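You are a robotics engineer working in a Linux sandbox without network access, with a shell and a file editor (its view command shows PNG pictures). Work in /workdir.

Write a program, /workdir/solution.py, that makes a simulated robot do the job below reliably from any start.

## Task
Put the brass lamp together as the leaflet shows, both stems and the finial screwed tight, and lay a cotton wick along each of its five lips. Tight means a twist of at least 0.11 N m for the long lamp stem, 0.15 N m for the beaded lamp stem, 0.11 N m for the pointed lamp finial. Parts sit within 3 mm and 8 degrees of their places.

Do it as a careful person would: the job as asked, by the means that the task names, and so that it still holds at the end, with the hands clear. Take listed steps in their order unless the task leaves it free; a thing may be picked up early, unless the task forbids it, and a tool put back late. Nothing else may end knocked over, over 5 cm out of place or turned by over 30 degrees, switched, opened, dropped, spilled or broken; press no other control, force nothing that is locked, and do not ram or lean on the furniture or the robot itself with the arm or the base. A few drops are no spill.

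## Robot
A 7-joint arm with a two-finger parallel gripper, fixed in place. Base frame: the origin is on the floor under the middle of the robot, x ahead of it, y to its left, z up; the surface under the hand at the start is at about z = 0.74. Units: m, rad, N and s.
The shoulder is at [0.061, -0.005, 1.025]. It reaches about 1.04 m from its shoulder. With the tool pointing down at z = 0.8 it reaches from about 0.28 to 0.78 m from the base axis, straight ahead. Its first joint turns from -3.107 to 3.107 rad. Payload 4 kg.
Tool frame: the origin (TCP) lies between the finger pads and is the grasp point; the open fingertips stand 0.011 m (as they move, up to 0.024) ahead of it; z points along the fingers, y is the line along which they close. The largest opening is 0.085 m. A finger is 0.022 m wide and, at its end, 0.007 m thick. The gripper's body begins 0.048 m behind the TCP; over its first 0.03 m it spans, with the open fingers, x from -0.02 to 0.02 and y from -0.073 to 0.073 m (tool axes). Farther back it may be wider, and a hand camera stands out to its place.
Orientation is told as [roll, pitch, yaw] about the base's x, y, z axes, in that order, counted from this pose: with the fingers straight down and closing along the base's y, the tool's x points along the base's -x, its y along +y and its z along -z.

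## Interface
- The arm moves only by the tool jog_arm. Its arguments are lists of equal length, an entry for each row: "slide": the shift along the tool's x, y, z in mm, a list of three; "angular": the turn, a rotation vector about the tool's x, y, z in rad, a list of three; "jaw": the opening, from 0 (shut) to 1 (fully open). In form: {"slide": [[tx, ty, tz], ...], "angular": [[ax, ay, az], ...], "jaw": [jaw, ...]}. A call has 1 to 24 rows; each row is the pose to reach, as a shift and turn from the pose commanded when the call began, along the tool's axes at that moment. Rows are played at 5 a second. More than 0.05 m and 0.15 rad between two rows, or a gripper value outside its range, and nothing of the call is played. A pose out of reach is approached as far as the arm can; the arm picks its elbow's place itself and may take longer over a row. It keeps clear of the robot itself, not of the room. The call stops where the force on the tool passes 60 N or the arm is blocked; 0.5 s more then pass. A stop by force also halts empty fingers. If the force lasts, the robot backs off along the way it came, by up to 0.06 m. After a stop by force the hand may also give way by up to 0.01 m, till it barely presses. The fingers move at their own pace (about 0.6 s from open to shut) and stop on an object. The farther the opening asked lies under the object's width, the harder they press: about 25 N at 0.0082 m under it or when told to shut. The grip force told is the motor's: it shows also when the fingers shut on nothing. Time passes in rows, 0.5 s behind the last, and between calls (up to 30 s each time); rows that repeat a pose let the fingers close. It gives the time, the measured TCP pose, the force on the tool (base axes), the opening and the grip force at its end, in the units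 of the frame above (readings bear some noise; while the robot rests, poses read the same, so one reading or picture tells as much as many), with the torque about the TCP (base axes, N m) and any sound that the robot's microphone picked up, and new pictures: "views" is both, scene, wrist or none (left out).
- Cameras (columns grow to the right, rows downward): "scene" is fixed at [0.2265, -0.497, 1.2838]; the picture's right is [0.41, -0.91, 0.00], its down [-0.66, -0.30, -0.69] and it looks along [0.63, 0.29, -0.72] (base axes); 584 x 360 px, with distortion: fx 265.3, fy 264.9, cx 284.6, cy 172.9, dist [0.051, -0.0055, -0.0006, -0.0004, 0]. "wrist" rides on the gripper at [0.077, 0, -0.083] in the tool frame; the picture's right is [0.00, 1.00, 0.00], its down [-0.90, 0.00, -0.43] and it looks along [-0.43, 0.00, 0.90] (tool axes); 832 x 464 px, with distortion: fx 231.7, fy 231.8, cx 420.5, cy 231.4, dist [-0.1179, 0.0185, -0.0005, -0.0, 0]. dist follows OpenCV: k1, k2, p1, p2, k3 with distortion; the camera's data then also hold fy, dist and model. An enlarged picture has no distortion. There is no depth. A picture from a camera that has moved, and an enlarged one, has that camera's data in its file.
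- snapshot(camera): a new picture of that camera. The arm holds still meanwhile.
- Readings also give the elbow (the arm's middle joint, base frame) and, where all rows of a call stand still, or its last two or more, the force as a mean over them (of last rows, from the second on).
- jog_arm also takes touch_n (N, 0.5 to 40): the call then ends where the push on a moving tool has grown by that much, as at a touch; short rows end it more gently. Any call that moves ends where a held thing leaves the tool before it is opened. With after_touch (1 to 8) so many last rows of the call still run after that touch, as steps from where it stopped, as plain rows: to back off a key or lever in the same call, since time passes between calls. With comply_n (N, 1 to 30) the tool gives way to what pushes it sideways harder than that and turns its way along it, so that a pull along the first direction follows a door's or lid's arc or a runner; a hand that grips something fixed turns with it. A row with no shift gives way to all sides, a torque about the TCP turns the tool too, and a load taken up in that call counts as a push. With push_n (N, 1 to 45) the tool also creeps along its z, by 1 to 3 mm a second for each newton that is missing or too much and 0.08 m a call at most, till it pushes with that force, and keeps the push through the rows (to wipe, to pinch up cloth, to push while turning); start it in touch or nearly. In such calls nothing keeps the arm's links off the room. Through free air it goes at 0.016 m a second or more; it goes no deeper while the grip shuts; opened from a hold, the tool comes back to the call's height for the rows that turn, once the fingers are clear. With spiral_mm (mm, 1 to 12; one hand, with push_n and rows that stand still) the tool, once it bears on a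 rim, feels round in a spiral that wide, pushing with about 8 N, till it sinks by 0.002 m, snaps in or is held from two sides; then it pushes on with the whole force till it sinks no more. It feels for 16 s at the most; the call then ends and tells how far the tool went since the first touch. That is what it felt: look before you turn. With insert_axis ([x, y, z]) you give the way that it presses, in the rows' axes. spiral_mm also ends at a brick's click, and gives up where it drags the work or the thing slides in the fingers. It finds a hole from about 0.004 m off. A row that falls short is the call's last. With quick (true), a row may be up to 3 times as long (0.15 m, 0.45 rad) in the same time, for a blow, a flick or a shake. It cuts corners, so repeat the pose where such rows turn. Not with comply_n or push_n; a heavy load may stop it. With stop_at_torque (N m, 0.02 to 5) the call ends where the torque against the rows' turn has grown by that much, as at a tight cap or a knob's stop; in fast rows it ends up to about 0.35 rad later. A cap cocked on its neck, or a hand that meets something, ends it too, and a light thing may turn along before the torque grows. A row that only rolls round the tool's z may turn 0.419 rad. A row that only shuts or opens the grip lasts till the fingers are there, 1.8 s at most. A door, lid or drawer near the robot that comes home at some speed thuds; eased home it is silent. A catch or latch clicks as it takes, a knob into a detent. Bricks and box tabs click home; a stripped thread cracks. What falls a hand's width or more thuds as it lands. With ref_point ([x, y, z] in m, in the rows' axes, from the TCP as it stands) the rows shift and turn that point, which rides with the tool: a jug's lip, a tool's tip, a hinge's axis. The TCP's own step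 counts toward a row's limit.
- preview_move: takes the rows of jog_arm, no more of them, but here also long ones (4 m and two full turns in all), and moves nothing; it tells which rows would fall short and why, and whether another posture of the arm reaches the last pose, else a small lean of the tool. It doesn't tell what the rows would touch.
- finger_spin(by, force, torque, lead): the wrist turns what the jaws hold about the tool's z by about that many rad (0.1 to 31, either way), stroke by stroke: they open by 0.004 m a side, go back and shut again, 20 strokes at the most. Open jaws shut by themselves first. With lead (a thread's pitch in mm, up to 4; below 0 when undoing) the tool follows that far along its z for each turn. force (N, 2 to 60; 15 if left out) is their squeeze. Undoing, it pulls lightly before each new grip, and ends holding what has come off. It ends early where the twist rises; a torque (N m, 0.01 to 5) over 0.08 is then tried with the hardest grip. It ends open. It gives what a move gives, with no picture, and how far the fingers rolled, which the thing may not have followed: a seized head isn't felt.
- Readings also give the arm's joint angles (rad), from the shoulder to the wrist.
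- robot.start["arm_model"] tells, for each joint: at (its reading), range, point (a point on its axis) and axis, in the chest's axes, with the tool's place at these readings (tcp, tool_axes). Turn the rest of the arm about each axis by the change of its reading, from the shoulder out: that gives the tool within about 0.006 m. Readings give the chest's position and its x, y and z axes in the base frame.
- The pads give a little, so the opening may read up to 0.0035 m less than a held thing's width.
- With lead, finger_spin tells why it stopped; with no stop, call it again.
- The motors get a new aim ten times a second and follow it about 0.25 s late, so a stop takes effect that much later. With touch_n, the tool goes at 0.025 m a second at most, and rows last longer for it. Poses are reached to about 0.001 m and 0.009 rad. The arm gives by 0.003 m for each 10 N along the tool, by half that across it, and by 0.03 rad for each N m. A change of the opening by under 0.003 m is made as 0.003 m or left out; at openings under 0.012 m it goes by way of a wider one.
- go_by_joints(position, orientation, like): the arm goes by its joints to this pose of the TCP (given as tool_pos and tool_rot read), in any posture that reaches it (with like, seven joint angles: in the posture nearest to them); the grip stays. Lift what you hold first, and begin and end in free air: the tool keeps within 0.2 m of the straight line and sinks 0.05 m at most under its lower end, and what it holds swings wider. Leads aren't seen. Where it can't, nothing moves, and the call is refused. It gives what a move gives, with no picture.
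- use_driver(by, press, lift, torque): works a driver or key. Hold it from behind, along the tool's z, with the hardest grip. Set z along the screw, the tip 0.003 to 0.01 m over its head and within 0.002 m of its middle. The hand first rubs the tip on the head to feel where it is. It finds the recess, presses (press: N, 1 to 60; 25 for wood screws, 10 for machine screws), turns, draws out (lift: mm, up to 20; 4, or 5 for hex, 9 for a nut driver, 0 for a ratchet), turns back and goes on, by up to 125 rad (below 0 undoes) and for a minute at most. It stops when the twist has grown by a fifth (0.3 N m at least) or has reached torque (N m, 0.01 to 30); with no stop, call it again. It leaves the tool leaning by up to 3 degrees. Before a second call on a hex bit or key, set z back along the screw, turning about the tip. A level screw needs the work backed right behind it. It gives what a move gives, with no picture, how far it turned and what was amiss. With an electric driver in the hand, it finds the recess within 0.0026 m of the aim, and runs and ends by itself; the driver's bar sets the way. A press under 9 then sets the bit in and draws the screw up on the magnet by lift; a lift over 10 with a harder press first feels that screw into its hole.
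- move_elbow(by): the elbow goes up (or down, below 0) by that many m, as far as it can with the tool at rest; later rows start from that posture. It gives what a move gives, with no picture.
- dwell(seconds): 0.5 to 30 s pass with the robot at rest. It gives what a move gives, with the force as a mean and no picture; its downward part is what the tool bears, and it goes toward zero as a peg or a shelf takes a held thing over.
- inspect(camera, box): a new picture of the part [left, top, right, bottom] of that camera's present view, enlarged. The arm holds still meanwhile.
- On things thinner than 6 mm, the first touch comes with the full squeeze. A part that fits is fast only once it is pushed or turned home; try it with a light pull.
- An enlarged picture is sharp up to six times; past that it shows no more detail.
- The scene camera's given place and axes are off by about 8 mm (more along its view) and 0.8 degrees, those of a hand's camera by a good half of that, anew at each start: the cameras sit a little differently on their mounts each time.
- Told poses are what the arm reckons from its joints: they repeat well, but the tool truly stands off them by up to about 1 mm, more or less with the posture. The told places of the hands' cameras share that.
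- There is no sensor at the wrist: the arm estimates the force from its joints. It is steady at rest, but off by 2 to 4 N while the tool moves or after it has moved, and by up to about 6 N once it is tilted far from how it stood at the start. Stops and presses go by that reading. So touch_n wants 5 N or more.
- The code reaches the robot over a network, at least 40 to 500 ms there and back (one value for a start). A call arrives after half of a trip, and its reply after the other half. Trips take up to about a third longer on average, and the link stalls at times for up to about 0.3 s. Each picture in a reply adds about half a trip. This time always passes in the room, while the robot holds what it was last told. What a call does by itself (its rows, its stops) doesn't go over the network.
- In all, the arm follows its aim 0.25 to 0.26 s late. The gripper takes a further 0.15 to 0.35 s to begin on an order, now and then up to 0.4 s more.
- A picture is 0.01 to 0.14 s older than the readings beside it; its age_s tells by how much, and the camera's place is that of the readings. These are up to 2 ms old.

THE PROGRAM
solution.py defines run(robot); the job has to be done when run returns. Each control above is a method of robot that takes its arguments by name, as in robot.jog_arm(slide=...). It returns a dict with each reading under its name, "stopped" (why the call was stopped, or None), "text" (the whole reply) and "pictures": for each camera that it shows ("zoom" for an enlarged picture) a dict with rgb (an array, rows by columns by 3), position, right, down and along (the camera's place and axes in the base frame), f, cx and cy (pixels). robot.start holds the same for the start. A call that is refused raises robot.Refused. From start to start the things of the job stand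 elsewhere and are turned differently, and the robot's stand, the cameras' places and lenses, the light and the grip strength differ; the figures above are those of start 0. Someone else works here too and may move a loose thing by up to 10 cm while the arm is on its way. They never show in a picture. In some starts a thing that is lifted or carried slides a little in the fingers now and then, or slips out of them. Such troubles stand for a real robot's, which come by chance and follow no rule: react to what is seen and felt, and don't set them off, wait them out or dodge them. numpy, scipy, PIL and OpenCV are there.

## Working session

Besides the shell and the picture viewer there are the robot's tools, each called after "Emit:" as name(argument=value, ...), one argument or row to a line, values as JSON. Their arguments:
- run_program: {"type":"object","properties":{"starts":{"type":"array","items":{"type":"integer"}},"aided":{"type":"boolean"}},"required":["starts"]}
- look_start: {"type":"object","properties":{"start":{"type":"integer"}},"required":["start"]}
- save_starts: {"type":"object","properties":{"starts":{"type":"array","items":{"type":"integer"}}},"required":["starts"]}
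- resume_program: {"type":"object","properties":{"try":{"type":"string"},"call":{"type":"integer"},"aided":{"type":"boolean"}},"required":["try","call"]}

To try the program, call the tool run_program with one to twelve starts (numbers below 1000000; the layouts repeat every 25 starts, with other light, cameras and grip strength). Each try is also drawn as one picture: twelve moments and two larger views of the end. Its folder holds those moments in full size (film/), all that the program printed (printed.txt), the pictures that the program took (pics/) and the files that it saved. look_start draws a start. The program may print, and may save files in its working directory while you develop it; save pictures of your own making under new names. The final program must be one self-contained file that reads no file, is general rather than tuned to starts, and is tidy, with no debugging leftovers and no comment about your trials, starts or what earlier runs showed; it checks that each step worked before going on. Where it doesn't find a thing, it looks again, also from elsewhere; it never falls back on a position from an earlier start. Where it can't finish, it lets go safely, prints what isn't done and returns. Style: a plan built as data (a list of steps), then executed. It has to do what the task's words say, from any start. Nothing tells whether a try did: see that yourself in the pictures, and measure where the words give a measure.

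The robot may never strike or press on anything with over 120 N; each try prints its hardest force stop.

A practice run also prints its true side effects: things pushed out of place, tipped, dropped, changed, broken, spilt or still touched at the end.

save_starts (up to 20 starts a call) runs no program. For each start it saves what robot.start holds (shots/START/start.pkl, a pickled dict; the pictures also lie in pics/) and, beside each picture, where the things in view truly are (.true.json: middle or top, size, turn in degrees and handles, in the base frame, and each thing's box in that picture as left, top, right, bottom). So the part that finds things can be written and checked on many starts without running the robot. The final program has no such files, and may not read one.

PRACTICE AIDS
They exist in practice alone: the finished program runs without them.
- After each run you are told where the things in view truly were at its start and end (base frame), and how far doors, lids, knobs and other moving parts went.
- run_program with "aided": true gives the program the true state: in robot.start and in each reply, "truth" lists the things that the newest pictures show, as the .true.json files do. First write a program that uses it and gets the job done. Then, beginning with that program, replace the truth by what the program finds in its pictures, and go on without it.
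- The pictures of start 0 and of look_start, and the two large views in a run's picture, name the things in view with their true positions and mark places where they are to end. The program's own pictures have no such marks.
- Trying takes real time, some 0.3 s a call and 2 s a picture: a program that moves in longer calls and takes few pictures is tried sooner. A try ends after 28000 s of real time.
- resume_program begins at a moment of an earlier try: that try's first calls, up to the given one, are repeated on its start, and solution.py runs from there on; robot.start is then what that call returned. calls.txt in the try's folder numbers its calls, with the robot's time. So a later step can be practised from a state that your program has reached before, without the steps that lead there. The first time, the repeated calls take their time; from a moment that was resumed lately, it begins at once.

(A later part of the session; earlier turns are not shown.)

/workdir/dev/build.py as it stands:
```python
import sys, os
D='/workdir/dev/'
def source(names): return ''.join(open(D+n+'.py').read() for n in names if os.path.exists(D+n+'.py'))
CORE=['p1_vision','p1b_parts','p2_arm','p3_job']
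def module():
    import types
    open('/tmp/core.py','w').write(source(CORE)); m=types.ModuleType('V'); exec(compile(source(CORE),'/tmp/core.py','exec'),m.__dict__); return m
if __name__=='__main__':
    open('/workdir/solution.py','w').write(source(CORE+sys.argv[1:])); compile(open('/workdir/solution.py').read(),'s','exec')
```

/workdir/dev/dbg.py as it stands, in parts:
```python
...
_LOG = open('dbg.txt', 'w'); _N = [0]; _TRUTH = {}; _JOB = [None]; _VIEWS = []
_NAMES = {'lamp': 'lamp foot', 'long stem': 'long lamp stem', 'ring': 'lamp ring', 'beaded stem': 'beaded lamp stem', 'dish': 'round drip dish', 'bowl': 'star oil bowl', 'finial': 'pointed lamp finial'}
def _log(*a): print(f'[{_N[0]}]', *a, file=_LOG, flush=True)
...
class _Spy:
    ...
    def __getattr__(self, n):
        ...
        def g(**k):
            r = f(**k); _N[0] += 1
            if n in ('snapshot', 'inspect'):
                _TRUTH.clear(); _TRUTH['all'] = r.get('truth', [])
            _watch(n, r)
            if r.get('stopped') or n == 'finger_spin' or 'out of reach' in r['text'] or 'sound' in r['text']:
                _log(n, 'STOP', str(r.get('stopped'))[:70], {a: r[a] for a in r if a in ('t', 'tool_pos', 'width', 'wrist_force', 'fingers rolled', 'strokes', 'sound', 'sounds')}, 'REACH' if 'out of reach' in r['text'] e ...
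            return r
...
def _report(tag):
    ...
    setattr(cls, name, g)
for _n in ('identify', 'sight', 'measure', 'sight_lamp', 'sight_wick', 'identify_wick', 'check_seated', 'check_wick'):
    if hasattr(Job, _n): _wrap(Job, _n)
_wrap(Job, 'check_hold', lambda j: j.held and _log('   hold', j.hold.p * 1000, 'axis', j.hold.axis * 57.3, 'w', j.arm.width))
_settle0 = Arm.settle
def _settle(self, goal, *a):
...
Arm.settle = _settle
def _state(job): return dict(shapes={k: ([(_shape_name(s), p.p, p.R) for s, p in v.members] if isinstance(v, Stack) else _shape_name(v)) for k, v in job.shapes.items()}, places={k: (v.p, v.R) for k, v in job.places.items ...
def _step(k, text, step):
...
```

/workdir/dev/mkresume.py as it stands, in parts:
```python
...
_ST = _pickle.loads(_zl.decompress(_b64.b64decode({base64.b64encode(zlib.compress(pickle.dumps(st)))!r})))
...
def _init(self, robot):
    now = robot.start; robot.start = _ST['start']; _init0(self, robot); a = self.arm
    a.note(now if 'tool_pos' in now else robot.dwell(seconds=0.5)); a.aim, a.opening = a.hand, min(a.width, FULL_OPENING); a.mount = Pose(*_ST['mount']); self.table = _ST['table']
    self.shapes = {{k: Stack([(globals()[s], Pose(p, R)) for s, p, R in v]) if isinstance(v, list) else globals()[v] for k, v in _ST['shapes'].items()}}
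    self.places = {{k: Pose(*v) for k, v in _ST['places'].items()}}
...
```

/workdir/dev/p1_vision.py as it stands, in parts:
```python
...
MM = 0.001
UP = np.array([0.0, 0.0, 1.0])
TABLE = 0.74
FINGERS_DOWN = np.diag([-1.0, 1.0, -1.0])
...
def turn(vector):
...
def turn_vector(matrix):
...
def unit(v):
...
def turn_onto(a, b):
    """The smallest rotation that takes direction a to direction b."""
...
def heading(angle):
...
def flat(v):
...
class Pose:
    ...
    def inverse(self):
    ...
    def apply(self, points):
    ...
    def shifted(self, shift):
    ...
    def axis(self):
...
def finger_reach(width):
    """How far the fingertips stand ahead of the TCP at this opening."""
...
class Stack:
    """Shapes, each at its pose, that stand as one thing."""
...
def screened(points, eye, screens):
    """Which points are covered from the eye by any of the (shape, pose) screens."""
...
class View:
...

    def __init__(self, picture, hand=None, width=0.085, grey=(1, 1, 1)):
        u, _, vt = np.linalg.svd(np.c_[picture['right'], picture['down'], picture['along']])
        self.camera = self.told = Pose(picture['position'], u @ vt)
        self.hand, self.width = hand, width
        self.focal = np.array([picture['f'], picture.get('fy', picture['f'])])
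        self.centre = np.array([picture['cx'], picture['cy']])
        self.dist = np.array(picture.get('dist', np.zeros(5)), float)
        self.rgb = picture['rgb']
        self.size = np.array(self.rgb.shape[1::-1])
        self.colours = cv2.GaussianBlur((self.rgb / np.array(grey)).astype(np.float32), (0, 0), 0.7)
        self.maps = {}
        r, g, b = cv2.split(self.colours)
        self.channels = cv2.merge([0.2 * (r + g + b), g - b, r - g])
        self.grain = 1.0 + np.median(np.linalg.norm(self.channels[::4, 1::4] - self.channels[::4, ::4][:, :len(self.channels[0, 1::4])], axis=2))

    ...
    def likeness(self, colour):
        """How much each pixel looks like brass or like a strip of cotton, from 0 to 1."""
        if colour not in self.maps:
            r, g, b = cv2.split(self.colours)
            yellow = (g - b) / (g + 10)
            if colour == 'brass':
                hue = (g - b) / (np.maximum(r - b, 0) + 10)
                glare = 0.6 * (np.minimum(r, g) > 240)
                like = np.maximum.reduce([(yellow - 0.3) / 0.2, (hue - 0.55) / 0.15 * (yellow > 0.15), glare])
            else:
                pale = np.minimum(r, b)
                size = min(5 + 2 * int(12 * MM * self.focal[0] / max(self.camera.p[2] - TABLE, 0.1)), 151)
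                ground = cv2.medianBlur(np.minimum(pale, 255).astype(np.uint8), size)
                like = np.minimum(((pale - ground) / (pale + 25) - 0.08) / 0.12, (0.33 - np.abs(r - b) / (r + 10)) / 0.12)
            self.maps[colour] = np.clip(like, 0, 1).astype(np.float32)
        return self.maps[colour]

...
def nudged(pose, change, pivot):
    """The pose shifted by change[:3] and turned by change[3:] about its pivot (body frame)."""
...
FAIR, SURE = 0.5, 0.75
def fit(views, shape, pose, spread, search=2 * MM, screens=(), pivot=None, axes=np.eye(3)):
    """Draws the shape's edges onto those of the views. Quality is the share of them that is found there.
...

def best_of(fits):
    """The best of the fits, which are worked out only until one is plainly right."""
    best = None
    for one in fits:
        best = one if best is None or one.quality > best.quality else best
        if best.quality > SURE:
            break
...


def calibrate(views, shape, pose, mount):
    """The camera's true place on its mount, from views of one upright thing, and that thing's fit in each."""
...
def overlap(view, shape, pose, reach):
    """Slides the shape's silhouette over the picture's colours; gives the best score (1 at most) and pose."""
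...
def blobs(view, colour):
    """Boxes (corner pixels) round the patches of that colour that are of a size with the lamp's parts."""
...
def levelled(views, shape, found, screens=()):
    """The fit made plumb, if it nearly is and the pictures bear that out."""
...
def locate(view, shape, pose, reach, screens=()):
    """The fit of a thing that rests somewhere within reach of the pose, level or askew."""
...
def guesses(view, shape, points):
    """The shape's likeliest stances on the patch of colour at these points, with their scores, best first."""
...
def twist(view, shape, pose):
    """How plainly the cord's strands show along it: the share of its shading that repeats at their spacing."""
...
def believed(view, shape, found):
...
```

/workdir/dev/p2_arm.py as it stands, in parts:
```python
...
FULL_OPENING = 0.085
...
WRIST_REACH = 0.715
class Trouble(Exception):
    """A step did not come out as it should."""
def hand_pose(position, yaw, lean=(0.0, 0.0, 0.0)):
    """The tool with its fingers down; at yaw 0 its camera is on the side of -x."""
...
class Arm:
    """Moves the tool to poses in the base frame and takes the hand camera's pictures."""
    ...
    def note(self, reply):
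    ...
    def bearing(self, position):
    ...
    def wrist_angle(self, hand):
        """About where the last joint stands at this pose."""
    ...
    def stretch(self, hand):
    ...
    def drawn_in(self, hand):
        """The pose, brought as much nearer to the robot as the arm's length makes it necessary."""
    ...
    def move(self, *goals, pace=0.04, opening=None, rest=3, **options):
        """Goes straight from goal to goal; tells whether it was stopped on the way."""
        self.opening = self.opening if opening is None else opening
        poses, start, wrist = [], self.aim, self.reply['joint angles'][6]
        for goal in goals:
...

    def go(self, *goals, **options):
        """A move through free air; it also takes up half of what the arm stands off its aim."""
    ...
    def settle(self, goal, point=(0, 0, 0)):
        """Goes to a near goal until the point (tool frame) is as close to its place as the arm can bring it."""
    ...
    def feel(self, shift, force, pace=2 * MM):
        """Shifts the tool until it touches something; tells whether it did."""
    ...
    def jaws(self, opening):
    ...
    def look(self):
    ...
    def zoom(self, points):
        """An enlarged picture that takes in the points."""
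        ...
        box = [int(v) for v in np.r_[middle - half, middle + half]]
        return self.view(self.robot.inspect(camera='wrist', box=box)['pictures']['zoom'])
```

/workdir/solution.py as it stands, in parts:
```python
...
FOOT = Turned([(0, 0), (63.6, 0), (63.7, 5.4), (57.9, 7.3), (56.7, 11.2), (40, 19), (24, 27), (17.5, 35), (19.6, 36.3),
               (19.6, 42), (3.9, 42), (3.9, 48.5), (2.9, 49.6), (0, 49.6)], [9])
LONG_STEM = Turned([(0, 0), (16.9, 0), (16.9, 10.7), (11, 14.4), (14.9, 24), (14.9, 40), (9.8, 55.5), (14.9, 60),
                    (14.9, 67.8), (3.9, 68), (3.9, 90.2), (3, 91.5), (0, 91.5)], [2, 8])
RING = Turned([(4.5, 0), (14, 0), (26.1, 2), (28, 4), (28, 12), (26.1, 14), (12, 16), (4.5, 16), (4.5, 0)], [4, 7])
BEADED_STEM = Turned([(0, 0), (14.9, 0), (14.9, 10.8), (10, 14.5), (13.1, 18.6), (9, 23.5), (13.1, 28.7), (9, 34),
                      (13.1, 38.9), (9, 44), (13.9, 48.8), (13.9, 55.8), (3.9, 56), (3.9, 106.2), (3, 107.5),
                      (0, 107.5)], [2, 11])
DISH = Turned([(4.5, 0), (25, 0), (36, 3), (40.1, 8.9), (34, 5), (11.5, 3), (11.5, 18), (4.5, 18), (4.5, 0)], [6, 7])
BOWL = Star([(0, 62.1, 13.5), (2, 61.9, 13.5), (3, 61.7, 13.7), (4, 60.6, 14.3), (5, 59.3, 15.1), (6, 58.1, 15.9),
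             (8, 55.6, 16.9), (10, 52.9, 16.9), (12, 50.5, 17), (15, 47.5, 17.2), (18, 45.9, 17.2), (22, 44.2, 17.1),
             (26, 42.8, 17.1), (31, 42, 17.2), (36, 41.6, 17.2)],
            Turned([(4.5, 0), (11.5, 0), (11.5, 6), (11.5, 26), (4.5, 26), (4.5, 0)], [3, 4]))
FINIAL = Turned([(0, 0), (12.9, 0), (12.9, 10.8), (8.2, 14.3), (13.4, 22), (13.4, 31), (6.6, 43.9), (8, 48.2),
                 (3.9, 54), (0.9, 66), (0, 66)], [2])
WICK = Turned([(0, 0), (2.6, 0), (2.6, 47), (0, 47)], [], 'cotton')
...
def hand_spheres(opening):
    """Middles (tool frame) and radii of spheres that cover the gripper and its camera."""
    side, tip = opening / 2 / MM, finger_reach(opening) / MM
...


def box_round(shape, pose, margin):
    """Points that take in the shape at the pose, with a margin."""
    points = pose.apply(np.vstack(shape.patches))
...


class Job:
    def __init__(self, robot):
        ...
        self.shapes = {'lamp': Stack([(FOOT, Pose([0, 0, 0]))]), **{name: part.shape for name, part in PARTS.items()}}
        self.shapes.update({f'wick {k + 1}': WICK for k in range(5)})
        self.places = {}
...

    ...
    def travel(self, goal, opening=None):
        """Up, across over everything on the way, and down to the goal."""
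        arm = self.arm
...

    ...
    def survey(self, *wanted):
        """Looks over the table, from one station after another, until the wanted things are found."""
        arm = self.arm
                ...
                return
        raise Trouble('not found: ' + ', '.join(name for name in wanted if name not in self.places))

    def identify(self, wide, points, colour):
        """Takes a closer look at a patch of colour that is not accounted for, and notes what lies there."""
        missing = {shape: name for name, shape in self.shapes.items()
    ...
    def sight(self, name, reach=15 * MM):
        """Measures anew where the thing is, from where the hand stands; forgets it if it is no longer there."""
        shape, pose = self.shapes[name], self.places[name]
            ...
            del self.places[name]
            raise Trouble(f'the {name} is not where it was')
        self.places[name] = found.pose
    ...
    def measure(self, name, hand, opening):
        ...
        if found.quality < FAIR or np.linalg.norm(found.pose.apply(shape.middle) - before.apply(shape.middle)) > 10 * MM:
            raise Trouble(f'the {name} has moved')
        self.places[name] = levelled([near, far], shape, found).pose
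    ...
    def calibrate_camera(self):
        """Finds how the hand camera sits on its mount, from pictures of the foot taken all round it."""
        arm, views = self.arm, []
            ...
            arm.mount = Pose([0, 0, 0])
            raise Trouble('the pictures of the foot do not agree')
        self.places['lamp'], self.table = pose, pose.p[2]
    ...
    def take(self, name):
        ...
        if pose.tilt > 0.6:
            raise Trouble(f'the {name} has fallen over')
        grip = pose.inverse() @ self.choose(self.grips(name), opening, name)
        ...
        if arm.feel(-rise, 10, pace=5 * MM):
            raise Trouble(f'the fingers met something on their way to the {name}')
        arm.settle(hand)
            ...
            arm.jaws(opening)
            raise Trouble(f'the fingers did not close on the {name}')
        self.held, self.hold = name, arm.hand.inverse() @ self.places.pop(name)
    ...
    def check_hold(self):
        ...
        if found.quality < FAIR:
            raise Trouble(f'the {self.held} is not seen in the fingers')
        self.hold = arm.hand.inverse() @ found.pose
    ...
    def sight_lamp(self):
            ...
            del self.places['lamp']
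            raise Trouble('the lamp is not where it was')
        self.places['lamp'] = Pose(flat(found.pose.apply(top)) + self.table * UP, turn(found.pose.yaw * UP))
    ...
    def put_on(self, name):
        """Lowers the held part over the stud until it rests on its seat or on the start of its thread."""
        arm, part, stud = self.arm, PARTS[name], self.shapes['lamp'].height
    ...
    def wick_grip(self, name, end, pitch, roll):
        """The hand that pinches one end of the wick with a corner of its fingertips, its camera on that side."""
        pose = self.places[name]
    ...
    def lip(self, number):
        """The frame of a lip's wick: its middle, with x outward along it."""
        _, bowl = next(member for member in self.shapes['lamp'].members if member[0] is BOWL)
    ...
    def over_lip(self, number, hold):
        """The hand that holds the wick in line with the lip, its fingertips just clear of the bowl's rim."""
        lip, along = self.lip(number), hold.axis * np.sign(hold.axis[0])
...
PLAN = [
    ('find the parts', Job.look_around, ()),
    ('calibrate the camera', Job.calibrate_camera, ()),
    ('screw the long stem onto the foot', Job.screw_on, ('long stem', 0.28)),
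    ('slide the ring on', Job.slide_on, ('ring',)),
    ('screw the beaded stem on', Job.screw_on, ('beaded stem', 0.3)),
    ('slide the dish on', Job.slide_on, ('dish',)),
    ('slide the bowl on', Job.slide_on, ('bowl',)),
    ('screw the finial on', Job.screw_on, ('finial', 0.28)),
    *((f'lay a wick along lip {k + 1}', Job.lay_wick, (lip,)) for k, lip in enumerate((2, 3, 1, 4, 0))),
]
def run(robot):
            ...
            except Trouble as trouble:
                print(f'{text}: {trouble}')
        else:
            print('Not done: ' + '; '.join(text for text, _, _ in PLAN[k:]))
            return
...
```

```bash
cd /workdir && cp dev/p3_job.py dev/p3_job_v1.py && cat > dev/p3_job.py <<'E'


# ---------------------------------------------------------------- the job

# Heights: of the part's seat over the table, of the thread it runs down, and, over its own underside, of the
# place where the pads press it and of the lowest place that the fingertips may reach.
Part = namedtuple('Part', 'shape seat thread pinch tips width')
PARTS = {
    'long stem': Part(LONG_STEM, seat=42 * MM, thread=3.7 * MM, pinch=50 * MM, tips=32 * MM, width=30 * MM),
    'ring': Part(RING, seat=110 * MM, thread=0, pinch=8 * MM, tips=2.2 * MM, width=56 * MM),
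    'beaded stem': Part(BEADED_STEM, seat=126 * MM, thread=3.7 * MM, pinch=52 * MM, tips=39 * MM, width=28 * MM),
    'dish': Part(DISH, seat=182 * MM, thread=0, pinch=13 * MM, tips=6.5 * MM, width=23 * MM),
    'bowl': Part(BOWL, seat=200 * MM, thread=0, pinch=21 * MM, tips=15 * MM, width=23 * MM),
    'finial': Part(FINIAL, seat=226 * MM, thread=7 * MM, pinch=26 * MM, tips=14 * MM, width=27 * MM),
}
THREAD_PITCH = 1.25 * MM
LIP_SLOPE = 0.17
LIP_MIDDLE = np.array([39.3, 0, 12.3]) * MM
LEAFLET_LEAN = 0.33
LYING = 0.6
STATIONS = [(0.58, 0.0, 0.0), (0.56, -0.25, 0.0), (0.56, 0.25, 0.0), (0.40, 0.0, 0.0), (0.55, -0.1, 1.4), (0.55, 0.1, -1.4),
            (0.38, -0.3, 0.7), (0.38, 0.3, -0.7)]
YAWS = np.arange(36) * np.pi / 18


def hand_spheres(opening):
    """Middles (tool frame) and radii of spheres that cover the gripper and its camera."""
    side, tip = opening / 2 / MM, finger_reach(opening) / MM
    half = [(0, side + 2, tip - 11, 11), (0, side + 5, 0, 13), (0, side + 10, -20, 18), (0, side + 16, -40, 22),
            (0, 48, -65, 26), (77, 25, -90, 28)]
    spheres = np.array(half + [(x, -y, z, r) for x, y, z, r in half]
                       + [(0, 0, -95, 45), (0, 0, -150, 50), (0, 0, -220, 50), (45, 0, -100, 30)]) * MM
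    return spheres[:, :3], spheres[:, 3]


def box_round(shape, pose, margin):
    """Points that take in the shape at the pose, with a margin."""
    points = pose.apply(np.vstack(shape.patches))
    return np.vstack([points + margin * heading(k * np.pi / 2) for k in range(4)])


def upright(position, yaw=0.0):
    return Pose(position, turn(yaw * UP))


class Job:
    def __init__(self, robot):
        self.robot, self.arm = robot, Arm(robot)
        self.shapes = {'lamp': Stack([(FOOT, Pose([0, 0, 0]))]), **{name: part.shape for name, part in PARTS.items()}}
        self.shapes.update({f'wick {k + 1}': WICK for k in range(5)})
        self.places, self.lips = {}, {}
        self.table, self.back = TABLE, 0.0
        self.held = self.hold = self.first_hold = self.home = None

    # ---- getting about

    def obstacles(self, *but):
        clouds = [pose.apply(np.vstack(self.shapes[name].patches)) for name, pose in self.places.items() if name not in but]
        return np.vstack(clouds + [[[0, 0, 0]]])

    def judge(self, opening, *but):
        """A cost for hand poses: it grows near things, the table, the leaflet behind them and the arm's limits."""
        arm, things = self.arm, cKDTree(self.obstacles(*but))
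        middles, radii = hand_spheres(opening)

        def cost(hand):
            spheres, wrist = hand.apply(middles), arm.wrist_angle(hand)
            height = spheres[:, 2] - self.table
            room = np.min(np.minimum.reduce([things.query(spheres)[0], self.back + LEAFLET_LEAN * height - spheres[:, 0],
                                             np.where(radii > 20 * MM, height + 15 * MM, 1.0)]) - radii)
            return (100 * max(0.025 - room, 0) + 300 * max(arm.stretch(hand) - WRIST_REACH, 0)
                    + 5 * max(abs(wrist) - 2.5, 0) + 0.1 * abs(wrist) + 0.05 * abs(wrist - arm.reply['joint angles'][6]))

        return cost

    def hang(self, hand):
        """How far the gripper and its load reach down under the TCP."""
        middles, radii = hand_spheres(self.arm.opening)
        load = self.hold.apply(np.vstack(self.shapes[self.held].patches)) if self.held else middles
        return max(np.max(radii - middles @ hand.R[2]), np.max(-load @ hand.R[2]))

    def travel(self, goal, opening=None):
        """Up, across over everything on the way, and down to the goal."""
        arm = self.arm
        points, way = self.obstacles(), flat(goal.p - arm.hand.p)
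        if np.linalg.norm(way) < 10 * MM and np.linalg.norm(turn_vector(goal.R @ arm.hand.R.T)) < 0.2:
            return arm.go(goal, opening=opening)
        nearest = arm.hand.p + np.clip((points - arm.hand.p) @ way / (way @ way + 1e-9), 0, 1)[:, None] * way
        near = np.linalg.norm((points - nearest)[:, :2], axis=1) < 0.15
        unseen = max(0.112, 0 if 'lamp' in self.places else self.shapes['lamp'].height)
        level = np.max(points[near, 2], initial=self.table + unseen) + 0.02 + max(self.hang(arm.hand), self.hang(goal))
        rise, cross = (hand.shifted(UP * max(level - hand.p[2], 0)) for hand in (arm.hand, goal))
        arm.go(arm.drawn_in(rise), arm.drawn_in(cross), goal, opening=opening)

    # ---- finding things

    def survey(self, *wanted):
        """Looks over the table, from one station after another, until the wanted things are found."""
        arm = self.arm
        for x, y, swing in STATIONS:
            station = hand_pose([x, y, self.table], arm.bearing([x, y, 0]) + np.pi + swing)
            height = max(0.35, self.shapes['lamp'].height + self.hang(station) + 0.025)
            self.travel(arm.drawn_in(station.shifted(height * UP)), None if self.held else FULL_OPENING)
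            wide = arm.look()
            for colour in {self.shapes[name].colour for name in wanted}:
                for points in blobs(wide, colour):
                    self.identify(wide, points, colour)
            if all(name in self.places for name in wanted):
                return
        raise Trouble('not found: ' + ', '.join(name for name in wanted if name not in self.places))

    def identify(self, wide, points, colour):
        """Takes a closer look at a patch of colour that is not accounted for, and notes what lies there."""
        missing = {shape: name for name, shape in self.shapes.items()
                   if shape.colour == colour and name not in self.places and name != self.held}.values()
        known = [(self.shapes[name], pose) for name, pose in self.places.items()] + self.screens()
        if (not missing or not 0.3 < np.linalg.norm(points.mean(0)[:2]) < 0.95
                or screened(points, wide.camera.p, known).mean() > 0.6):
            return
        view = self.arm.zoom(np.vstack([points + 20 * MM * heading(k * np.pi / 2) for k in range(4)]))
        ranked = sorted(((score, name, pose) for name in missing for score, pose in guesses(view, self.shapes[name], points)),
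                        key=lambda guess: -guess[0])
        fits = [(name, locate(view, self.shapes[name], pose, 4 * MM, self.screens()))
                for score, name, pose in ranked[:4] if score > max(0.45, ranked[0][0] - 0.2)]
        for name, found in sorted(fits, key=lambda entry: (0.35 - entry[1].quality) * entry[1].count):
            shape = self.shapes[name]
            middle = found.pose.apply(shape.middle)
            apart = all(np.linalg.norm(flat(pose.apply(self.shapes[other].middle) - middle))
                        > 0.7 * (self.shapes[other].radius + shape.radius) + 3 * MM for other, pose in self.places.items())
            if believed(view, shape, found) and apart and name not in self.places:
                self.places[name] = found.pose
                self.back = max(self.back, middle[0] + shape.radius + 15 * MM)

    def screens(self):
        return [(self.shapes[self.held], self.arm.hand @ self.hold)] if self.held else []

    def place_of(self, name):
        if name not in self.places:
            self.survey(name)
        return self.places[name]

    def sight(self, name, reach=15 * MM):
        """Measures anew where the thing is, from where the hand stands; forgets it if it is no longer there."""
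        shape, pose = self.shapes[name], self.places.pop(name)
        view = self.arm.zoom(box_round(shape, pose, reach))
        found = locate(view, shape, pose, reach)
        if not believed(view, shape, found):
            raise Trouble(f'the {name} is not where it was')
        self.places[name] = found.pose
        return view

    def measure(self, name, grip, rise, opening):
        """Comes down to the given rise over the grip, and fixes the thing's place from two pictures on the way."""
        arm, shape = self.arm, self.shapes[name]
        high = grip().shifted(rise + 30 * MM * UP)
        asides = [arm.drawn_in(high.shifted(side * 50 * MM * flat(high.R[:, 1]))) for side in (1, -1)]
        self.travel(min(asides, key=self.judge(opening)), opening)
        far = self.sight(name, 25 * MM)
        before = self.places[name].apply(shape.middle)
        arm.go(arm.drawn_in(grip().shifted(rise + 30 * MM * UP)), grip().shifted(rise))
        near = self.sight(name, 8 * MM)
        found = fit([near, far], shape, self.places[name], [4 * MM] * 3 + [0.1, 0.1, 0.2], 2 * MM)
        if found.quality < FAIR or np.linalg.norm(found.pose.apply(shape.middle) - before) > 10 * MM:
            raise Trouble(f'the {name} has moved')
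        self.places[name] = levelled([near, far], shape, found).pose

    def look_around(self):
        self.survey('lamp', *PARTS)

    def calibrate_camera(self):
        """Finds how the hand camera sits on its mount, from pictures of the foot taken all round it."""
        arm, views = self.arm, []
        for ahead, left, up, wrist, lean in [(0, 0.1, 0.23, 2.0, 0), (0, -0.1, 0.23, 2.0, 0), (0, 0, 0.16, 2.0, 0),
                                             (0, 0, 0.16, 0.7, 0), (0, 0, 0.16, -0.7, 0), (0, 0, 0.16, -2.0, 0),
                                             (0, 0.06, 0.17, -1.6, -0.35), (0, -0.06, 0.17, -1.6, 0.35),
                                             (-0.06, 0, 0.17, -1.6, 0.35j), (0, -0.05, 0.16, -1.6, 0)]:
            position = self.place_of('lamp').p + [ahead, left, up]
            self.travel(arm.drawn_in(hand_pose(position, arm.bearing(position) + np.pi + wrist, [lean.real, -lean.imag, 0])))
            view = self.sight('lamp')
            views.append((view, self.places['lamp']))
        pose = Pose(np.median([own.p for _, own in views], axis=0))
        for _ in range(3):
            arm.mount, pose = calibrate(views, FOOT, pose, arm.mount)
            for view, _ in views:
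                view.camera = view.told @ arm.mount
            views = [(view, fit([view], FOOT, pose, [4 * MM] * 3 + [0.003, 0.003, 0]).pose) for view, _ in views]
        if max(np.linalg.norm(flat(own.p - pose.p)) for _, own in views) > 1 * MM:
            arm.mount = Pose([0, 0, 0])
            raise Trouble('the pictures of the foot do not agree')
        self.places['lamp'], self.table = pose, pose.p[2]

    # ---- taking, holding and letting go

    def grip(self, name, yaw, pitch):
        """The hand that takes the part at that yaw about its axis, with the fingers pitched against the axis."""
        part, pose = PARTS[name], self.places[name]
        R = turn_onto(UP, pose.axis) @ turn(yaw * UP) @ FINGERS_DOWN @ turn([0, pitch, 0])
        pinch, up, room = pose.apply(part.pinch * UP), pose.axis, part.pinch - part.tips
        bite = (room - 11 * MM * abs(up @ R[:, 0])) / -(up @ R[:, 2])
        return Pose(pinch + R[:, 2] * (bite - finger_reach(part.width)), R)

    def close_on(self, name, width, tolerance):
        """Shuts the fingers on the thing and lifts it a little."""
        arm, opening = self.arm, self.arm.opening
        arm.jaws(0)
        if abs(arm.width - width) > tolerance:
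            arm.jaws(opening)
            raise Trouble(f'the fingers did not close on the {name}')
        self.held, self.home = name, self.places.pop(name)
        self.hold = self.first_hold = arm.hand.inverse() @ self.home
        arm.go(arm.hand.shifted(UP * 30 * MM), pace=0.01)

    def take(self, name):
        arm, part = self.arm, PARTS[name]
        opening = min(part.width + 20 * MM, FULL_OPENING)
        if self.place_of(name).tilt > LYING:
            raise Trouble(f'the {name} has fallen over')
        cost = self.judge(opening, name)
        yaw, pitch = min(itertools.product(YAWS, np.arange(-8, 9) * 0.05),
                         key=lambda choice: cost(self.grip(name, *choice)) + 2 * abs(choice[1]))
        rise = self.places[name].axis * (part.shape.height - part.tips + 16 * MM)
        self.measure(name, lambda: self.grip(name, yaw, pitch), rise, opening)
        hand = self.grip(name, yaw, pitch)
        arm.settle(hand.shifted(rise))
        if arm.feel(-rise, 10, pace=5 * MM):
            raise Trouble(f'the fingers met something on their way to the {name}')
        arm.settle(hand)
        self.close_on(name, part.width, 4 * MM)
        self.check_hold()

    def check_hold(self):
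        """Measures how the held part sits in the fingers."""
        arm, part = self.arm, PARTS[self.held]
        shape, pose, pinch = part.shape, arm.hand @ self.hold, part.pinch * UP
        view = arm.zoom(np.vstack([box_round(shape, pose.shifted(-drop * UP), 8 * MM) for drop in (0, 15 * MM)]))
        across, swivel = arm.hand.R[:, 0], pose.axis if shape.period else arm.hand.R[:, 1]
        slides = sorted(itertools.product(range(13), (0, -1, 1), range(-3, 4)), key=np.linalg.norm)
        fits = (fit([view], shape, nudged(pose, np.r_[3 * MM * (aside * across - drop * UP), 0.08 * swing * swivel], pinch),
                    [4 * MM, 0.5 * MM, 4 * MM, 0.03, 0.1, 0.1], axes=arm.hand.R) for drop, aside, swing in slides)
        found = best_of(itertools.islice(fits, 14))
        if found.quality < 0.6:
            found = best_of(itertools.chain([found], fits))
        if found.quality < FAIR:
            raise Trouble(f'the {self.held} is not seen in the fingers')
        self.hold = arm.hand.inverse() @ found.pose
        if np.linalg.norm(self.hold.apply(pinch) - self.first_hold.apply(pinch)) > 5 * MM:
            raise Trouble(f'the {self.held} has slid in the fingers')

    def let_go(self, gap):
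        """Opens the fingers by the gap and draws them up clear of what they held."""
        arm = self.arm
        name, pose = self.held, arm.hand @ self.hold
        arm.jaws(min(arm.width + gap, FULL_OPENING))
        self.held, self.places[name] = None, pose
        top = np.max(self.obstacles(*(other for other in self.places if other != name))[:, 2])
        arm.go(arm.drawn_in(arm.hand.shifted(UP * (top + 35 * MM - arm.hand.p[2]))), pace=0.012)

    def set_down(self, pose):
        """Lowers the held thing to the pose until it touches, and lets go."""
        self.travel((pose @ self.hold.inverse()).shifted(35 * MM * UP))
        self.arm.feel(-37 * MM * UP, 6)
        self.let_go(14 * MM)

    def recover(self):
        """Leaves the hand empty and in free air: what it still holds is put back where it was taken."""
        arm = self.arm
        if self.held:
            arm.jaws(0)
            if arm.width > 2 * MM:
                return self.set_down(self.home)
        self.held = None
        arm.move(arm.drawn_in(arm.hand.shifted(UP * np.clip(self.table + 0.35 - arm.hand.p[2], 0, 60 * MM))), pace=0.012)

    # ---- building

    def sight_lamp(self, *screens):
        """Measures anew where the top of the lamp stands; forgets the lamp if it is no longer there."""
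        lamp, pose = self.shapes['lamp'], self.places.pop('lamp')
        view = self.arm.zoom(np.vstack([box_round(*thing, 5 * MM) for thing in ((lamp, pose), *screens)]))
        spread, top = [3 * MM, 3 * MM, 0.3 * MM, 0.002, 0.002, 0.1], lamp.height * UP
        swings = sorted(np.arange(-0.6, 0.62, 0.06), key=abs) if lamp.period else [0]
        found = best_of((fit([view], lamp, pose @ upright([0, 0, 0], swing), spread, 2 * MM, [*screens, *self.screens()], top)
                         for swing in swings), 0.68)
        if found.quality < FAIR:
            raise Trouble('the lamp is not where it was')
        self.places['lamp'] = upright(flat(found.pose.apply(top)) + self.table * UP, found.pose.yaw if lamp.period else 0)
        return view

    def put_on(self, name):
        """Lowers the held part over the stud until it rests on its seat or on the start of its thread."""
        arm, part, stud = self.arm, PARTS[name], self.shapes['lamp'].height

        def hand_for(yaw, height):
            return upright(self.places['lamp'].p + height * UP, yaw) @ self.hold.inverse()

        def aside(yaw):
            hand = hand_for(yaw, stud + 25 * MM)
            return arm.drawn_in(hand.shifted(-75 * MM * unit(flat(hand.R[:, 0]))))

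        lip = arm.bearing(self.place_of('lamp').p)
        cost = self.judge(arm.width, 'lamp')
        yaw = min(lip + np.arange(5) * BOWL.period if part.shape.period else YAWS,
                  key=lambda yaw: cost(hand_for(yaw, stud + 25 * MM)) + cost(hand_for(yaw, part.seat)))
        self.travel(aside(yaw))
        self.check_hold()
        self.sight_lamp()
        arm.go(hand_for(yaw, stud + 25 * MM), hand_for(yaw, stud + 10 * MM), pace=0.02)
        self.check_hold()
        arm.settle(hand_for(yaw, stud + 5 * MM), self.hold.p)
        touched = arm.feel(UP * (part.seat + part.thread - stud - 10 * MM), 6, pace=1.5 * MM)
        self.check_hold()
        off = (arm.hand @ self.hold).p - self.places['lamp'].p - (part.seat + part.thread) * UP
        if not touched or abs(off[2]) > 2.5 * MM or np.linalg.norm(flat(off)) > 1.8 * MM:
            raise Trouble(f'the {name} does not go onto the stud')
        self.let_go(12 * MM)

    def on_stud(self, name):
        """Looks at the lamp aslant; gives the part's pose on it, over its seat, or None if it is not there."""
        arm, part, lamp = self.arm, PARTS[name], self.place_of('lamp')
        seat = lamp.p + part.seat * UP
        expected = self.places.pop(name, Pose(seat))
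        level = self.table + max(self.shapes['lamp'].height, part.seat + part.shape.height) + 40 * MM
        hands = [hand_pose(flat(lamp.p) + level * UP - 40 * MM * heading(yaw), yaw) for yaw in YAWS]
        self.travel(arm.drawn_in(min(hands, key=self.judge(FULL_OPENING))), FULL_OPENING)
        view = self.sight_lamp((part.shape, expected))
        seat = self.places['lamp'].p + part.seat * UP
        swings = sorted(np.arange(-0.6, 0.62, 0.08), key=abs) if part.shape.period else [0]
        found = best_of(fit([view], part.shape, upright(seat + rise * UP, expected.yaw + swing),
                            [0.4 * MM, 0.4 * MM, 5 * MM, 0.01, 0.01, 0.1])
                        for swing in swings for rise in (0, 3.5 * MM, 7 * MM))
        return found.pose.shifted(-seat) if found.quality > FAIR else None

    def tighten(self, name, twist_needed):
        """Spins the part down its thread until it takes well over the twist that is needed."""
        arm, part = self.arm, PARTS[name]
        self.places[name] = Pose(self.places['lamp'].p + UP * (part.seat + self.threads[name]))
        opening = part.width + 14 * MM
        cost = self.judge(opening, name, 'lamp')
        hand = min((self.grip(name, yaw, 0) for yaw in YAWS), key=cost)
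        rise = UP * (part.shape.height - part.tips + 10 * MM)
        self.travel(arm.drawn_in(hand.shifted(rise)), opening)
        arm.settle(hand.shifted(rise))
        if arm.feel(-rise, 10, pace=5 * MM):
            raise Trouble(f'the fingers met something on their way to the {name}')
        arm.settle(hand)
        spare, tight = -2 * np.pi * self.threads[name] / THREAD_PITCH, False
        while not tight and spare < 30:
            torque = twist_needed + (0.16 if spare < 8 else 0.08)
            reply = arm.note(self.robot.finger_spin(by=24, force=15, torque=torque, lead=THREAD_PITCH / MM))
            spare += max(reply['fingers rolled'], 2)
            tight = 'rose to the torque' in (reply['stopped'] or '')
        arm.aim, arm.opening = arm.hand, arm.width
        arm.go(arm.drawn_in(arm.hand.shifted(rise)), pace=0.012)
        return tight

    def fit_part(self, name, twist_needed=0.0):
        """Puts the part on the lamp, unless it is on the stud already, and screws it tight if it has a thread."""
        part = PARTS[name]
        sits = None if self.away(name) else self.on_stud(name)
        if sits is None:
            self.take(name)
            self.put_on(name)
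            sits = self.on_stud(name)
        if sits is not None and part.thread:
            self.threads = {name: np.clip(sits.p[2], 0, part.thread)}
            if not self.tighten(name, twist_needed):
                raise Trouble(f'the {name} does not come tight')
            sits = self.on_stud(name)
        if sits is None or abs(sits.p[2]) > 2.2 * MM or sits.tilt > 0.08:
            raise Trouble(f'the {name} is not seen on its seat')
        self.shapes['lamp'] = Stack(self.shapes['lamp'].members + [(self.shapes.pop(name), upright(part.seat * UP, sits.yaw - self.places['lamp'].yaw))])

    def away(self, name):
        """Whether the thing is known to be somewhere else than on the lamp."""
        return name in self.places and np.linalg.norm(flat(self.places[name].p - self.place_of('lamp').p)) > 20 * MM

    # ---- wicks

    def wick_grip(self, name, end, pitch, roll):
        """The hand that pinches one end of the wick with a corner of its fingertips, its camera on that side."""
        pose = self.places[name]
        along = unit(flat(pose.axis * end))
        frame = Pose(pose.apply(WICK.middle) + pose.axis * end * 19 * MM - 2.8 * MM * UP, np.c_[along, np.cross(along, UP), -UP])
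        return frame @ Pose([0, 0, 0], turn([roll, 0, 0]) @ turn([0, -pitch, 0])) @ Pose([-11 * MM, 0, -finger_reach(5 * MM)])

    def lip(self, number):
        """The frame of a lip's wick: its middle, with x outward along it."""
        _, bowl = next(member for member in self.shapes['lamp'].members if member[0] is BOWL)
        return self.place_of('lamp') @ bowl @ upright([0, 0, 0], BOWL.period * number) @ Pose(LIP_MIDDLE, turn([0, -LIP_SLOPE, 0]))

    def over_lip(self, number, hold):
        """The hand that holds the wick in line with the lip, its fingertips just clear of the bowl's rim."""
        lip, along = self.lip(number), hold.axis * np.sign(hold.axis[0])
        R = lip.R @ np.diag([1, -1, -1]) @ turn_onto(along, np.array([1.0, 0, 0]))
        hand = Pose(lip.p - R @ hold.apply(WICK.middle), R)
        tip = hand.apply([4 * MM, 0, finger_reach(5 * MM)])
        return hand.shifted(UP * (self.table + PARTS['bowl'].seat + 18 * MM - tip[2]))

    def ease_down(self, hand, point=(0, 0, 0)):
        """Comes down the last few millimetres to the pose, and stops short where the fingertips touch."""
        arm = self.arm
        arm.settle(hand.shifted(6 * MM * UP), point)
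        if arm.feel(-6 * MM * UP, 6, pace=1.5 * MM):
            arm.move(arm.hand.shifted(0.5 * MM * UP))

    def take_wick(self, number):
        arm, opening = self.arm, 16 * MM
        loose = [name for name, shape in self.shapes.items() if shape is WICK]
        if not all(name in self.places for name in loose):
            self.survey(*loose)
        judge = self.judge(opening, *loose)

        def cost(choice):
            name, _, pitch, roll = choice
            hand = self.wick_grip(*choice)
            laying = self.over_lip(number, hand.inverse() @ self.places[name]).shifted(20 * MM * UP)
            return (judge(hand) + 300 * max(arm.stretch(laying) - WRIST_REACH, 0) + abs(pitch - LIP_SLOPE) + 4 * abs(roll)
                    - 10 * np.linalg.norm(flat(self.places[name].p)))

        name, end, pitch, roll = min(itertools.product(loose, (1, -1), np.arange(0.1, 0.56, 0.07), np.arange(-4, 5) * 0.04), key=cost)
        outward = self.places[name].axis * end

        def grip():
            return self.wick_grip(name, np.sign(self.places[name].axis @ outward), pitch, roll)

        self.measure(name, grip, 25 * MM * UP, opening)
        self.ease_down(grip())
        self.close_on(name, 5.5 * MM, 2.5 * MM)

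    def lay_wick(self, number):
        arm = self.arm
        self.take_wick(number)
        self.travel(arm.drawn_in(self.over_lip(number, self.hold).shifted(85 * MM * UP)))
        self.sight_lamp()
        hand, name = self.over_lip(number, self.hold), self.held
        arm.go(hand.shifted(25 * MM * UP), hand.shifted(6 * MM * UP), pace=0.02)
        self.ease_down(hand, self.hold.apply(WICK.middle))
        self.let_go(6.5 * MM)
        del self.places[name], self.shapes[name]
        arm.go(arm.drawn_in(hand.shifted(85 * MM * UP)), opening=0.05)
        self.check_wick(number)

    def check_wick(self, number):
        lip = self.lip(number)
        pose = lip @ Pose([-WICK.height / 2, 0, 0], turn([0, np.pi / 2, 0]))
        view = self.arm.zoom(box_round(WICK, pose, 15 * MM))
        start = overlap(view, WICK, pose, 8 * MM)[1]
        found = fit([view], WICK, start, [4 * MM, 4 * MM, 0.5 * MM, 0, 0.02, 0.1], axes=lip.R)
        off = lip.inverse() @ found.pose
        _log('wick', number, '%.2f %.2f' % (found.quality, twist(view, WICK, found.pose)), off.apply(WICK.middle) * 1000, off.axis * 57.3)


PLAN = [
    ('find the parts', Job.look_around, ()),
    ('calibrate the camera', Job.calibrate_camera, ()),
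    ('screw the long stem onto the foot', Job.fit_part, ('long stem', 0.11)),
    ('slide the ring on', Job.fit_part, ('ring',)),
    ('screw the beaded stem on', Job.fit_part, ('beaded stem', 0.15)),
    ('slide the dish on', Job.fit_part, ('dish',)),
    ('slide the bowl on', Job.fit_part, ('bowl',)),
    ('screw the finial on', Job.fit_part, ('finial', 0.11)),
    *((f'lay a wick along lip {k + 1}', Job.lay_wick, (lip,)) for k, lip in enumerate((2, 3, 1, 4, 0))),
]
ATTEMPTS = 6


def attempt(job, text, step, *arguments):
    """Runs the step; tells whether it worked."""
    try:
        step(job, *arguments)
        return True
    except (Trouble, job.robot.Refused) as trouble:
        print(f'{text}: {trouble}')
        return False


def run(robot):
    job = Job(robot)
    for k, (text, step, arguments) in enumerate(PLAN):
        for _ in range(ATTEMPTS):
            if attempt(job, text, step, *arguments):
                break
            any(attempt(job, 'free the hand', Job.recover) for _ in range(3))
        else:
            print('Not done: ' + '; '.join(text for text, _, _ in PLAN[k:]))
            return
E
python3 - <<'E'
p='/workdir/dev/p1_vision.py'; s=open(p).read()
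s=s.replace("def best_of(fits):","def best_of(fits, enough=SURE):").replace("if best.quality > SURE:","if best.quality > enough:")
s=s.replace('''    def __init__(self, picture, hand=None, width=0.085, grey=(1, 1, 1)):''','''    def __init__(self, picture, hand=None, width=0.085, grey=(1, 1, 1)):''')
s=s.replace("        self.hand, self.width = hand, width\n","        self.hand, self.width = hand, width\n        self.distance = max(self.camera.p[2] - TABLE, 0.1)\n")
s=s.replace("self.focal[0] / max(self.camera.p[2] - TABLE, 0.1)), 151)","self.focal[0] / self.distance), 151)")
open(p,'w').write(s)
p='/workdir/dev/p2_arm.py'; s=open(p).read()
s=s.replace("""        return self.view(self.robot.inspect(camera='wrist', box=box)['pictures']['zoom'])""","""        view = self.view(self.robot.inspect(camera='wrist', box=box)['pictures']['zoom'])
        view.distance = view.camera.p[2] - points[:, 2].mean()
        return view""")
open(p,'w').write(s)
p='/workdir/dev/dbg.py'; s=open(p).read()
s=s.replace("'sight_wick', 'identify_wick', 'check_seated', 'check_wick'","'check_wick'")
s=s.replace("_settle0 = Arm.settle","""_on0 = Job.on_stud
def _on(self, name):
    r = _on0(self, name); _report('on_stud'); _log('   on_stud', name, None if r is None else (r.p * 1000, round(r.tilt * 57.3, 1))); return r
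Job.on_stud = _on
_settle0 = Arm.settle""")
s=s.replace("table=getattr(job, 'table', None)","table=job.table, back=job.back, lips=job.lips")
s=s.replace("        if c:\n            near","        if c and job.arm.opening == 0 and r.get('width', 0) < job.arm.width + 0.003:\n            near")
open(p,'w').write(s)
p='/workdir/dev/mkresume.py'; s=open(p).read()
s=s.replace("self.table = _ST['table']","self.table = _ST['table']; self.back = _ST['back']; self.lips = _ST['lips']")
open(p,'w').write(s)
E
cd /workdir; python3 dev/build.py dbg; python3 -m pyflakes solution.py 2>/dev/null | head
```

```text
(no output)
```

Emit:
run_program(
  starts=[4,5],
  aided=true,
)

```text
start 4: the program ran to its end; ended at 1104 s after 380 calls; force stops 0; side effects: none; picture: runs/022_start4/film.png
truly, at the start (base frame, m): lamp foot middle [0.586, 0.154, 0.765], turned -96.0 degrees; lamp ring middle [0.562, 0.437, 0.752], turned 85.0 degrees; round drip dish middle [0.568, -0.047, 0.757], turned 118.0 degrees; star oil bowl middle [0.697, -0.003, 0.761], turned 177.0 degrees; cotton wick middle [0.513, -0.153, 0.76], turned -90.0 degrees; cotton wick middle [0.559, -0.153, 0.76], turned -90.0 degrees; cotton wick middle [0.605, -0.153, 0.76], turned -90.0 degrees; cotton wick middle [0.651, -0.153, 0.76], turned -90.0 degrees; long lamp stem middle [0.672, 0.318, 0.79], turned 85.0 degrees; beaded lamp stem middle [0.682, 0.427, 0.798], turned 85.0 degrees; pointed lamp finial middle [0.553, 0.328, 0.777], turned 85.0 degrees; folded red t-shirt middle [0.412, -0.569, 0.771], turned -89.0 degrees; wick board middle [0.605, -0.075, 0.749], turned -90.0 degrees; folded teal t-shirt middle [0.415, -0.564, 0.75], turned -91.0 degrees
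truly, at the end (base frame, m): lamp foot middle [0.586, 0.154, 0.765], turned -96.0 degrees; lamp ring middle [0.587, 0.154, 0.858], turned 63.0 degrees; round drip dish middle [0.586, 0.154, 0.931], turned 143.0 degrees; star oil bowl middle [0.584, 0.151, 0.953], turned 142.0 degrees; cotton wick middle [0.623, 0.165, 0.952], turned 14.0 degrees; cotton wick middle [0.61, 0.122, 0.952], turned 125.0 degrees; cotton wick middle [0.589, 0.192, 0.951], turned 87.0 degrees; cotton wick middle [0.564, 0.125, 0.952], turned -128.0 degrees; cotton wick middle [0.553, 0.168, 0.951], turned 159.0 degrees; long lamp stem middle [0.586, 0.154, 0.828], turned 75.0 degrees; beaded lamp stem middle [0.586, 0.154, 0.92], turned 46.0 degrees; pointed lamp finial middle [0.586, 0.154, 0.999], turned -146.0 degrees; lamp leaflet middle [0.87, 0.15, 0.873], turned -90.0 degrees; lamp stem tray middle [0.617, 0.377, 0.746], turned -95.0 degrees; wick board middle [0.605, -0.075, 0.749], turned -90.0 degrees
screw the beaded stem on: a pose is out of reach
lay a wick along lip 2: stopped in row 4: the held thing left the tool; the commanded pose is now the measured one

start 5: the program ran to its end; ended at 1297 s after 490 calls; force stops 0; side effects: none; picture: runs/022_start5/film.png
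truly, at the start (base frame, m): lamp foot middle [0.632, 0.056, 0.765], turned -83.0 degrees; lamp ring middle [0.606, 0.342, 0.752], turned 87.0 degrees; round drip dish middle [0.58, -0.125, 0.757], turned 90.0 degrees; star oil bowl middle [0.715, -0.125, 0.761], turned -90.0 degrees; cotton wick middle [0.563, -0.253, 0.76], turned -90.0 degrees; cotton wick middle [0.609, -0.253, 0.76], turned -90.0 degrees; cotton wick middle [0.655, -0.253, 0.76], turned -90.0 degrees; cotton wick middle [0.701, -0.253, 0.76], turned -90.0 degrees; cotton wick middle [0.747, -0.253, 0.76], turned -90.0 degrees; long lamp stem middle [0.719, 0.225, 0.79], turned 87.0 degrees; beaded lamp stem middle [0.725, 0.335, 0.798], turned 87.0 degrees; pointed lamp finial middle [0.599, 0.232, 0.777], turned 87.0 degrees; lamp stem tray middle [0.662, 0.284, 0.746], turned -93.0 degrees
truly, at the end (base frame, m): lamp foot middle [0.632, 0.056, 0.765], turned -83.0 degrees; lamp ring middle [0.633, 0.056, 0.858], turned 58.0 degrees; round drip dish middle [0.633, 0.056, 0.931], turned 122.0 degrees; star oil bowl middle [0.634, 0.061, 0.953], turned -12.0 degrees; cotton wick middle [0.642, 0.094, 0.952], turned 78.0 degrees; cotton wick middle [0.601, 0.076, 0.951], turned 149.0 degrees; cotton wick middle [0.647, 0.021, 0.952], turned -67.0 degrees; cotton wick middle [0.605, 0.032, 0.951], turned -138.0 degrees; cotton wick middle [0.671, 0.061, 0.952], turned -173.0 degrees; long lamp stem middle [0.632, 0.056, 0.828], turned 146.0 degrees; beaded lamp stem middle [0.632, 0.056, 0.92], turned 39.0 degrees; pointed lamp finial middle [0.632, 0.056, 0.999], turned -142.0 degrees; lamp stem tray middle [0.662, 0.284, 0.746], turned -93.0 degrees; lamp leaflet middle [0.926, 0.051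, 0.873], turned -90.0 degrees; wick board middle [0.655, -0.175, 0.749], turned -90.0 degrees
slide the dish on: the dish does not go onto the stud
slide the dish on: stopped in row 6: the held thing left the tool; the commanded pose is now the measured one
slide the dish on: the dish has slid in the fingers
free the hand: stopped in row 16: the held thing left the tool; the commanded pose is now the measured one
slide the bowl on: the lamp is not where it was
lay a wick along lip 2: the wick 3 is not where it was
lay a wick along lip 2: the wick 3 is not where it was
```

```bash
cd /workdir && cat > dev/ev.sh <<'E'
#!/bin/bash
# events of runs
for r in "$@"; do echo "--- $r"; grep -E "\] wick [0-9]|TROUBLE|SLID|MOVED|left the|   on_stud|REACH" /workdir/runs/$r/dbg.txt | awk '{k=$1 " " $2; if ($2=="TROUBLE" && k==last) next; last=k; print}' | sed -E 's/ +/ /g; s/stopped in row//; s/; the commanded pose.*//' | cut -c1-150; done
E
chmod +x dev/ev.sh; dev/ev.sh 022_start4 022_start5
```

```text
--- 022_start4
[55] on_stud long stem (array([-0.19, 0.1 , 4.37]), np.float64(0.1))
[71] on_stud long stem (array([-0.15, 0.05, 0.93]), np.float64(0.0))
[97] on_stud ring (array([ 0.23, -0.29, -0.11]), np.float64(0.0))
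[100] jog_arm STOP None {'t': 287.4, 'tool_pos': [0.6752, 0.4222, 0.8933], 'wrist_force': [1.2, 0.0, -1.6], 'width': 0.0483} REACH
[100] TROUBLE measure a pose is out of reach
[128] on_stud beaded stem (array([-0.11, 0.25, 4.67]), np.float64(0.0))
[143] on_stud beaded stem (array([-0.07, 0.11, 1.02]), np.float64(0.1))
[144] MOVED round drip dish [568. -47. 757.] [584. -21. 757.] tilt 0 hand [ 555.7 -102.4 825.7]
[170] on_stud dish (array([-0.02, -0.09, 0.61]), np.float64(0.2))
[199] on_stud bowl (array([0.09, 0.22, 0.17]), np.float64(0.2))
[226] on_stud finial (array([ 0.05, -0.08, 8.14]), np.float64(0.1))
[240] on_stud finial (array([ 0.05, -0.1 , 1.36]), np.float64(0.1))
[274] wick 2 0.78 0.79 [-1.06 -0.85 0.13] [57.29 -1.13 0.38]
[284] SLID cotton wick [ 18.28 4.33 169.27] tilt 117 hand [ 652.2 -141.2 930.9] t 900.7
[284] jog_arm STOP  4: the held thing left the tool
[284] TROUBLE lay a wick along lip 2  4: the held thing left the tool
[312] wick 3 0.82 0.79 [-0.31 -0.31 0.09] [57.3 -0.11 0.67]
[334] wick 1 0.77 0.84 [-1.28 -0.75 0.21] [57.28 -1.49 0.65]
[359] wick 4 0.79 0.86 [ 1.03 0.01 -0.28] [57.3 0.37 0.44]
[380] wick 0 0.85 0.87 [-0.66 -0.18 0.14] [57.26 -2.1 0.33]
--- 022_start5
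[62] on_stud long stem (array([-0.17, -0.1 , 4.27]), np.float64(0.2))
[73] on_stud long stem (array([-0.07, -0.1 , 0.75]), np.float64(0.2))
[102] on_stud ring (array([ 0.37, 0.14, -0.18]), np.float64(0.2))
[129] on_stud beaded stem (array([-0.1 , -0.27, 4.95]), np.float64(0.2))
[144] on_stud beaded stem (array([-0.1 , -0.42, 1.22]), np.float64(0.2))
[169] TROUBLE slide the dish on the dish does not go onto the stud
[189] jog_arm STOP  6: the held thing left the tool
[189] TROUBLE slide the dish on  6: the held thing left the tool
[193] on_stud dish None
[218] SLID round drip dish [-1.1 -0.3 26.3] tilt 1 hand [ 634. 56.2 1012.3] t 589.1
[219] TROUBLE check_hold the dish has slid in the fingers
[221] SLID round drip dish [ 1.15 -5.17 60.69] tilt 0 hand [ 580.9 -125.7 817.7] t 594.9
[221] jog_arm STOP  16: the held thing left the tool
[225] on_stud dish None
[257] on_stud dish (array([0.19, 0.24, 0.28]), np.float64(0.1))
[275] TROUBLE sight_lamp the lamp is not where it was
[305] SLID star oil bowl [ 0.38 -4.78 25.09] tilt 0 hand [ 634.6 55.3 1016.1] t 751.5
[313] on_stud bowl (array([0.1 , 0.32, 0.34]), np.float64(0.2))
[340] on_stud finial (array([ 0.19, -0.4 , 8.09]), np.float64(0.2))
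[349] on_stud finial (array([ 0.07, -0.41, 1.14]), np.float64(0.3))
[380] wick 2 0.85 0.70 [-1.33 -0.74 0.15] [57.3 0.39 0.2 ]
[384] TROUBLE sight the wick 3 is not where it was
[394] TROUBLE sight the wick 3 is not where it was
[426] wick 3 0.79 0.80 [ 0.07 -1.71 0.05] [57.3 -0.44 0.14]
[437] SLID cotton wick [-7.01 -0.78 24.05] tilt 10 hand [ 593.2 81.3 1065. ] t 1192.0
[447] wick 1 0.81 0.59 [-0.4 -1.13 0.04] [57.3 -0.68 0.26]
[467] wick 4 0.78 0.81 [-0.42 -0.18 0.05] [57.3 0.33 0.17]
[490] wick 0 0.82 0.73 [-0.67 -0.73 0.13] [57.3 -0.02 0.35]
```

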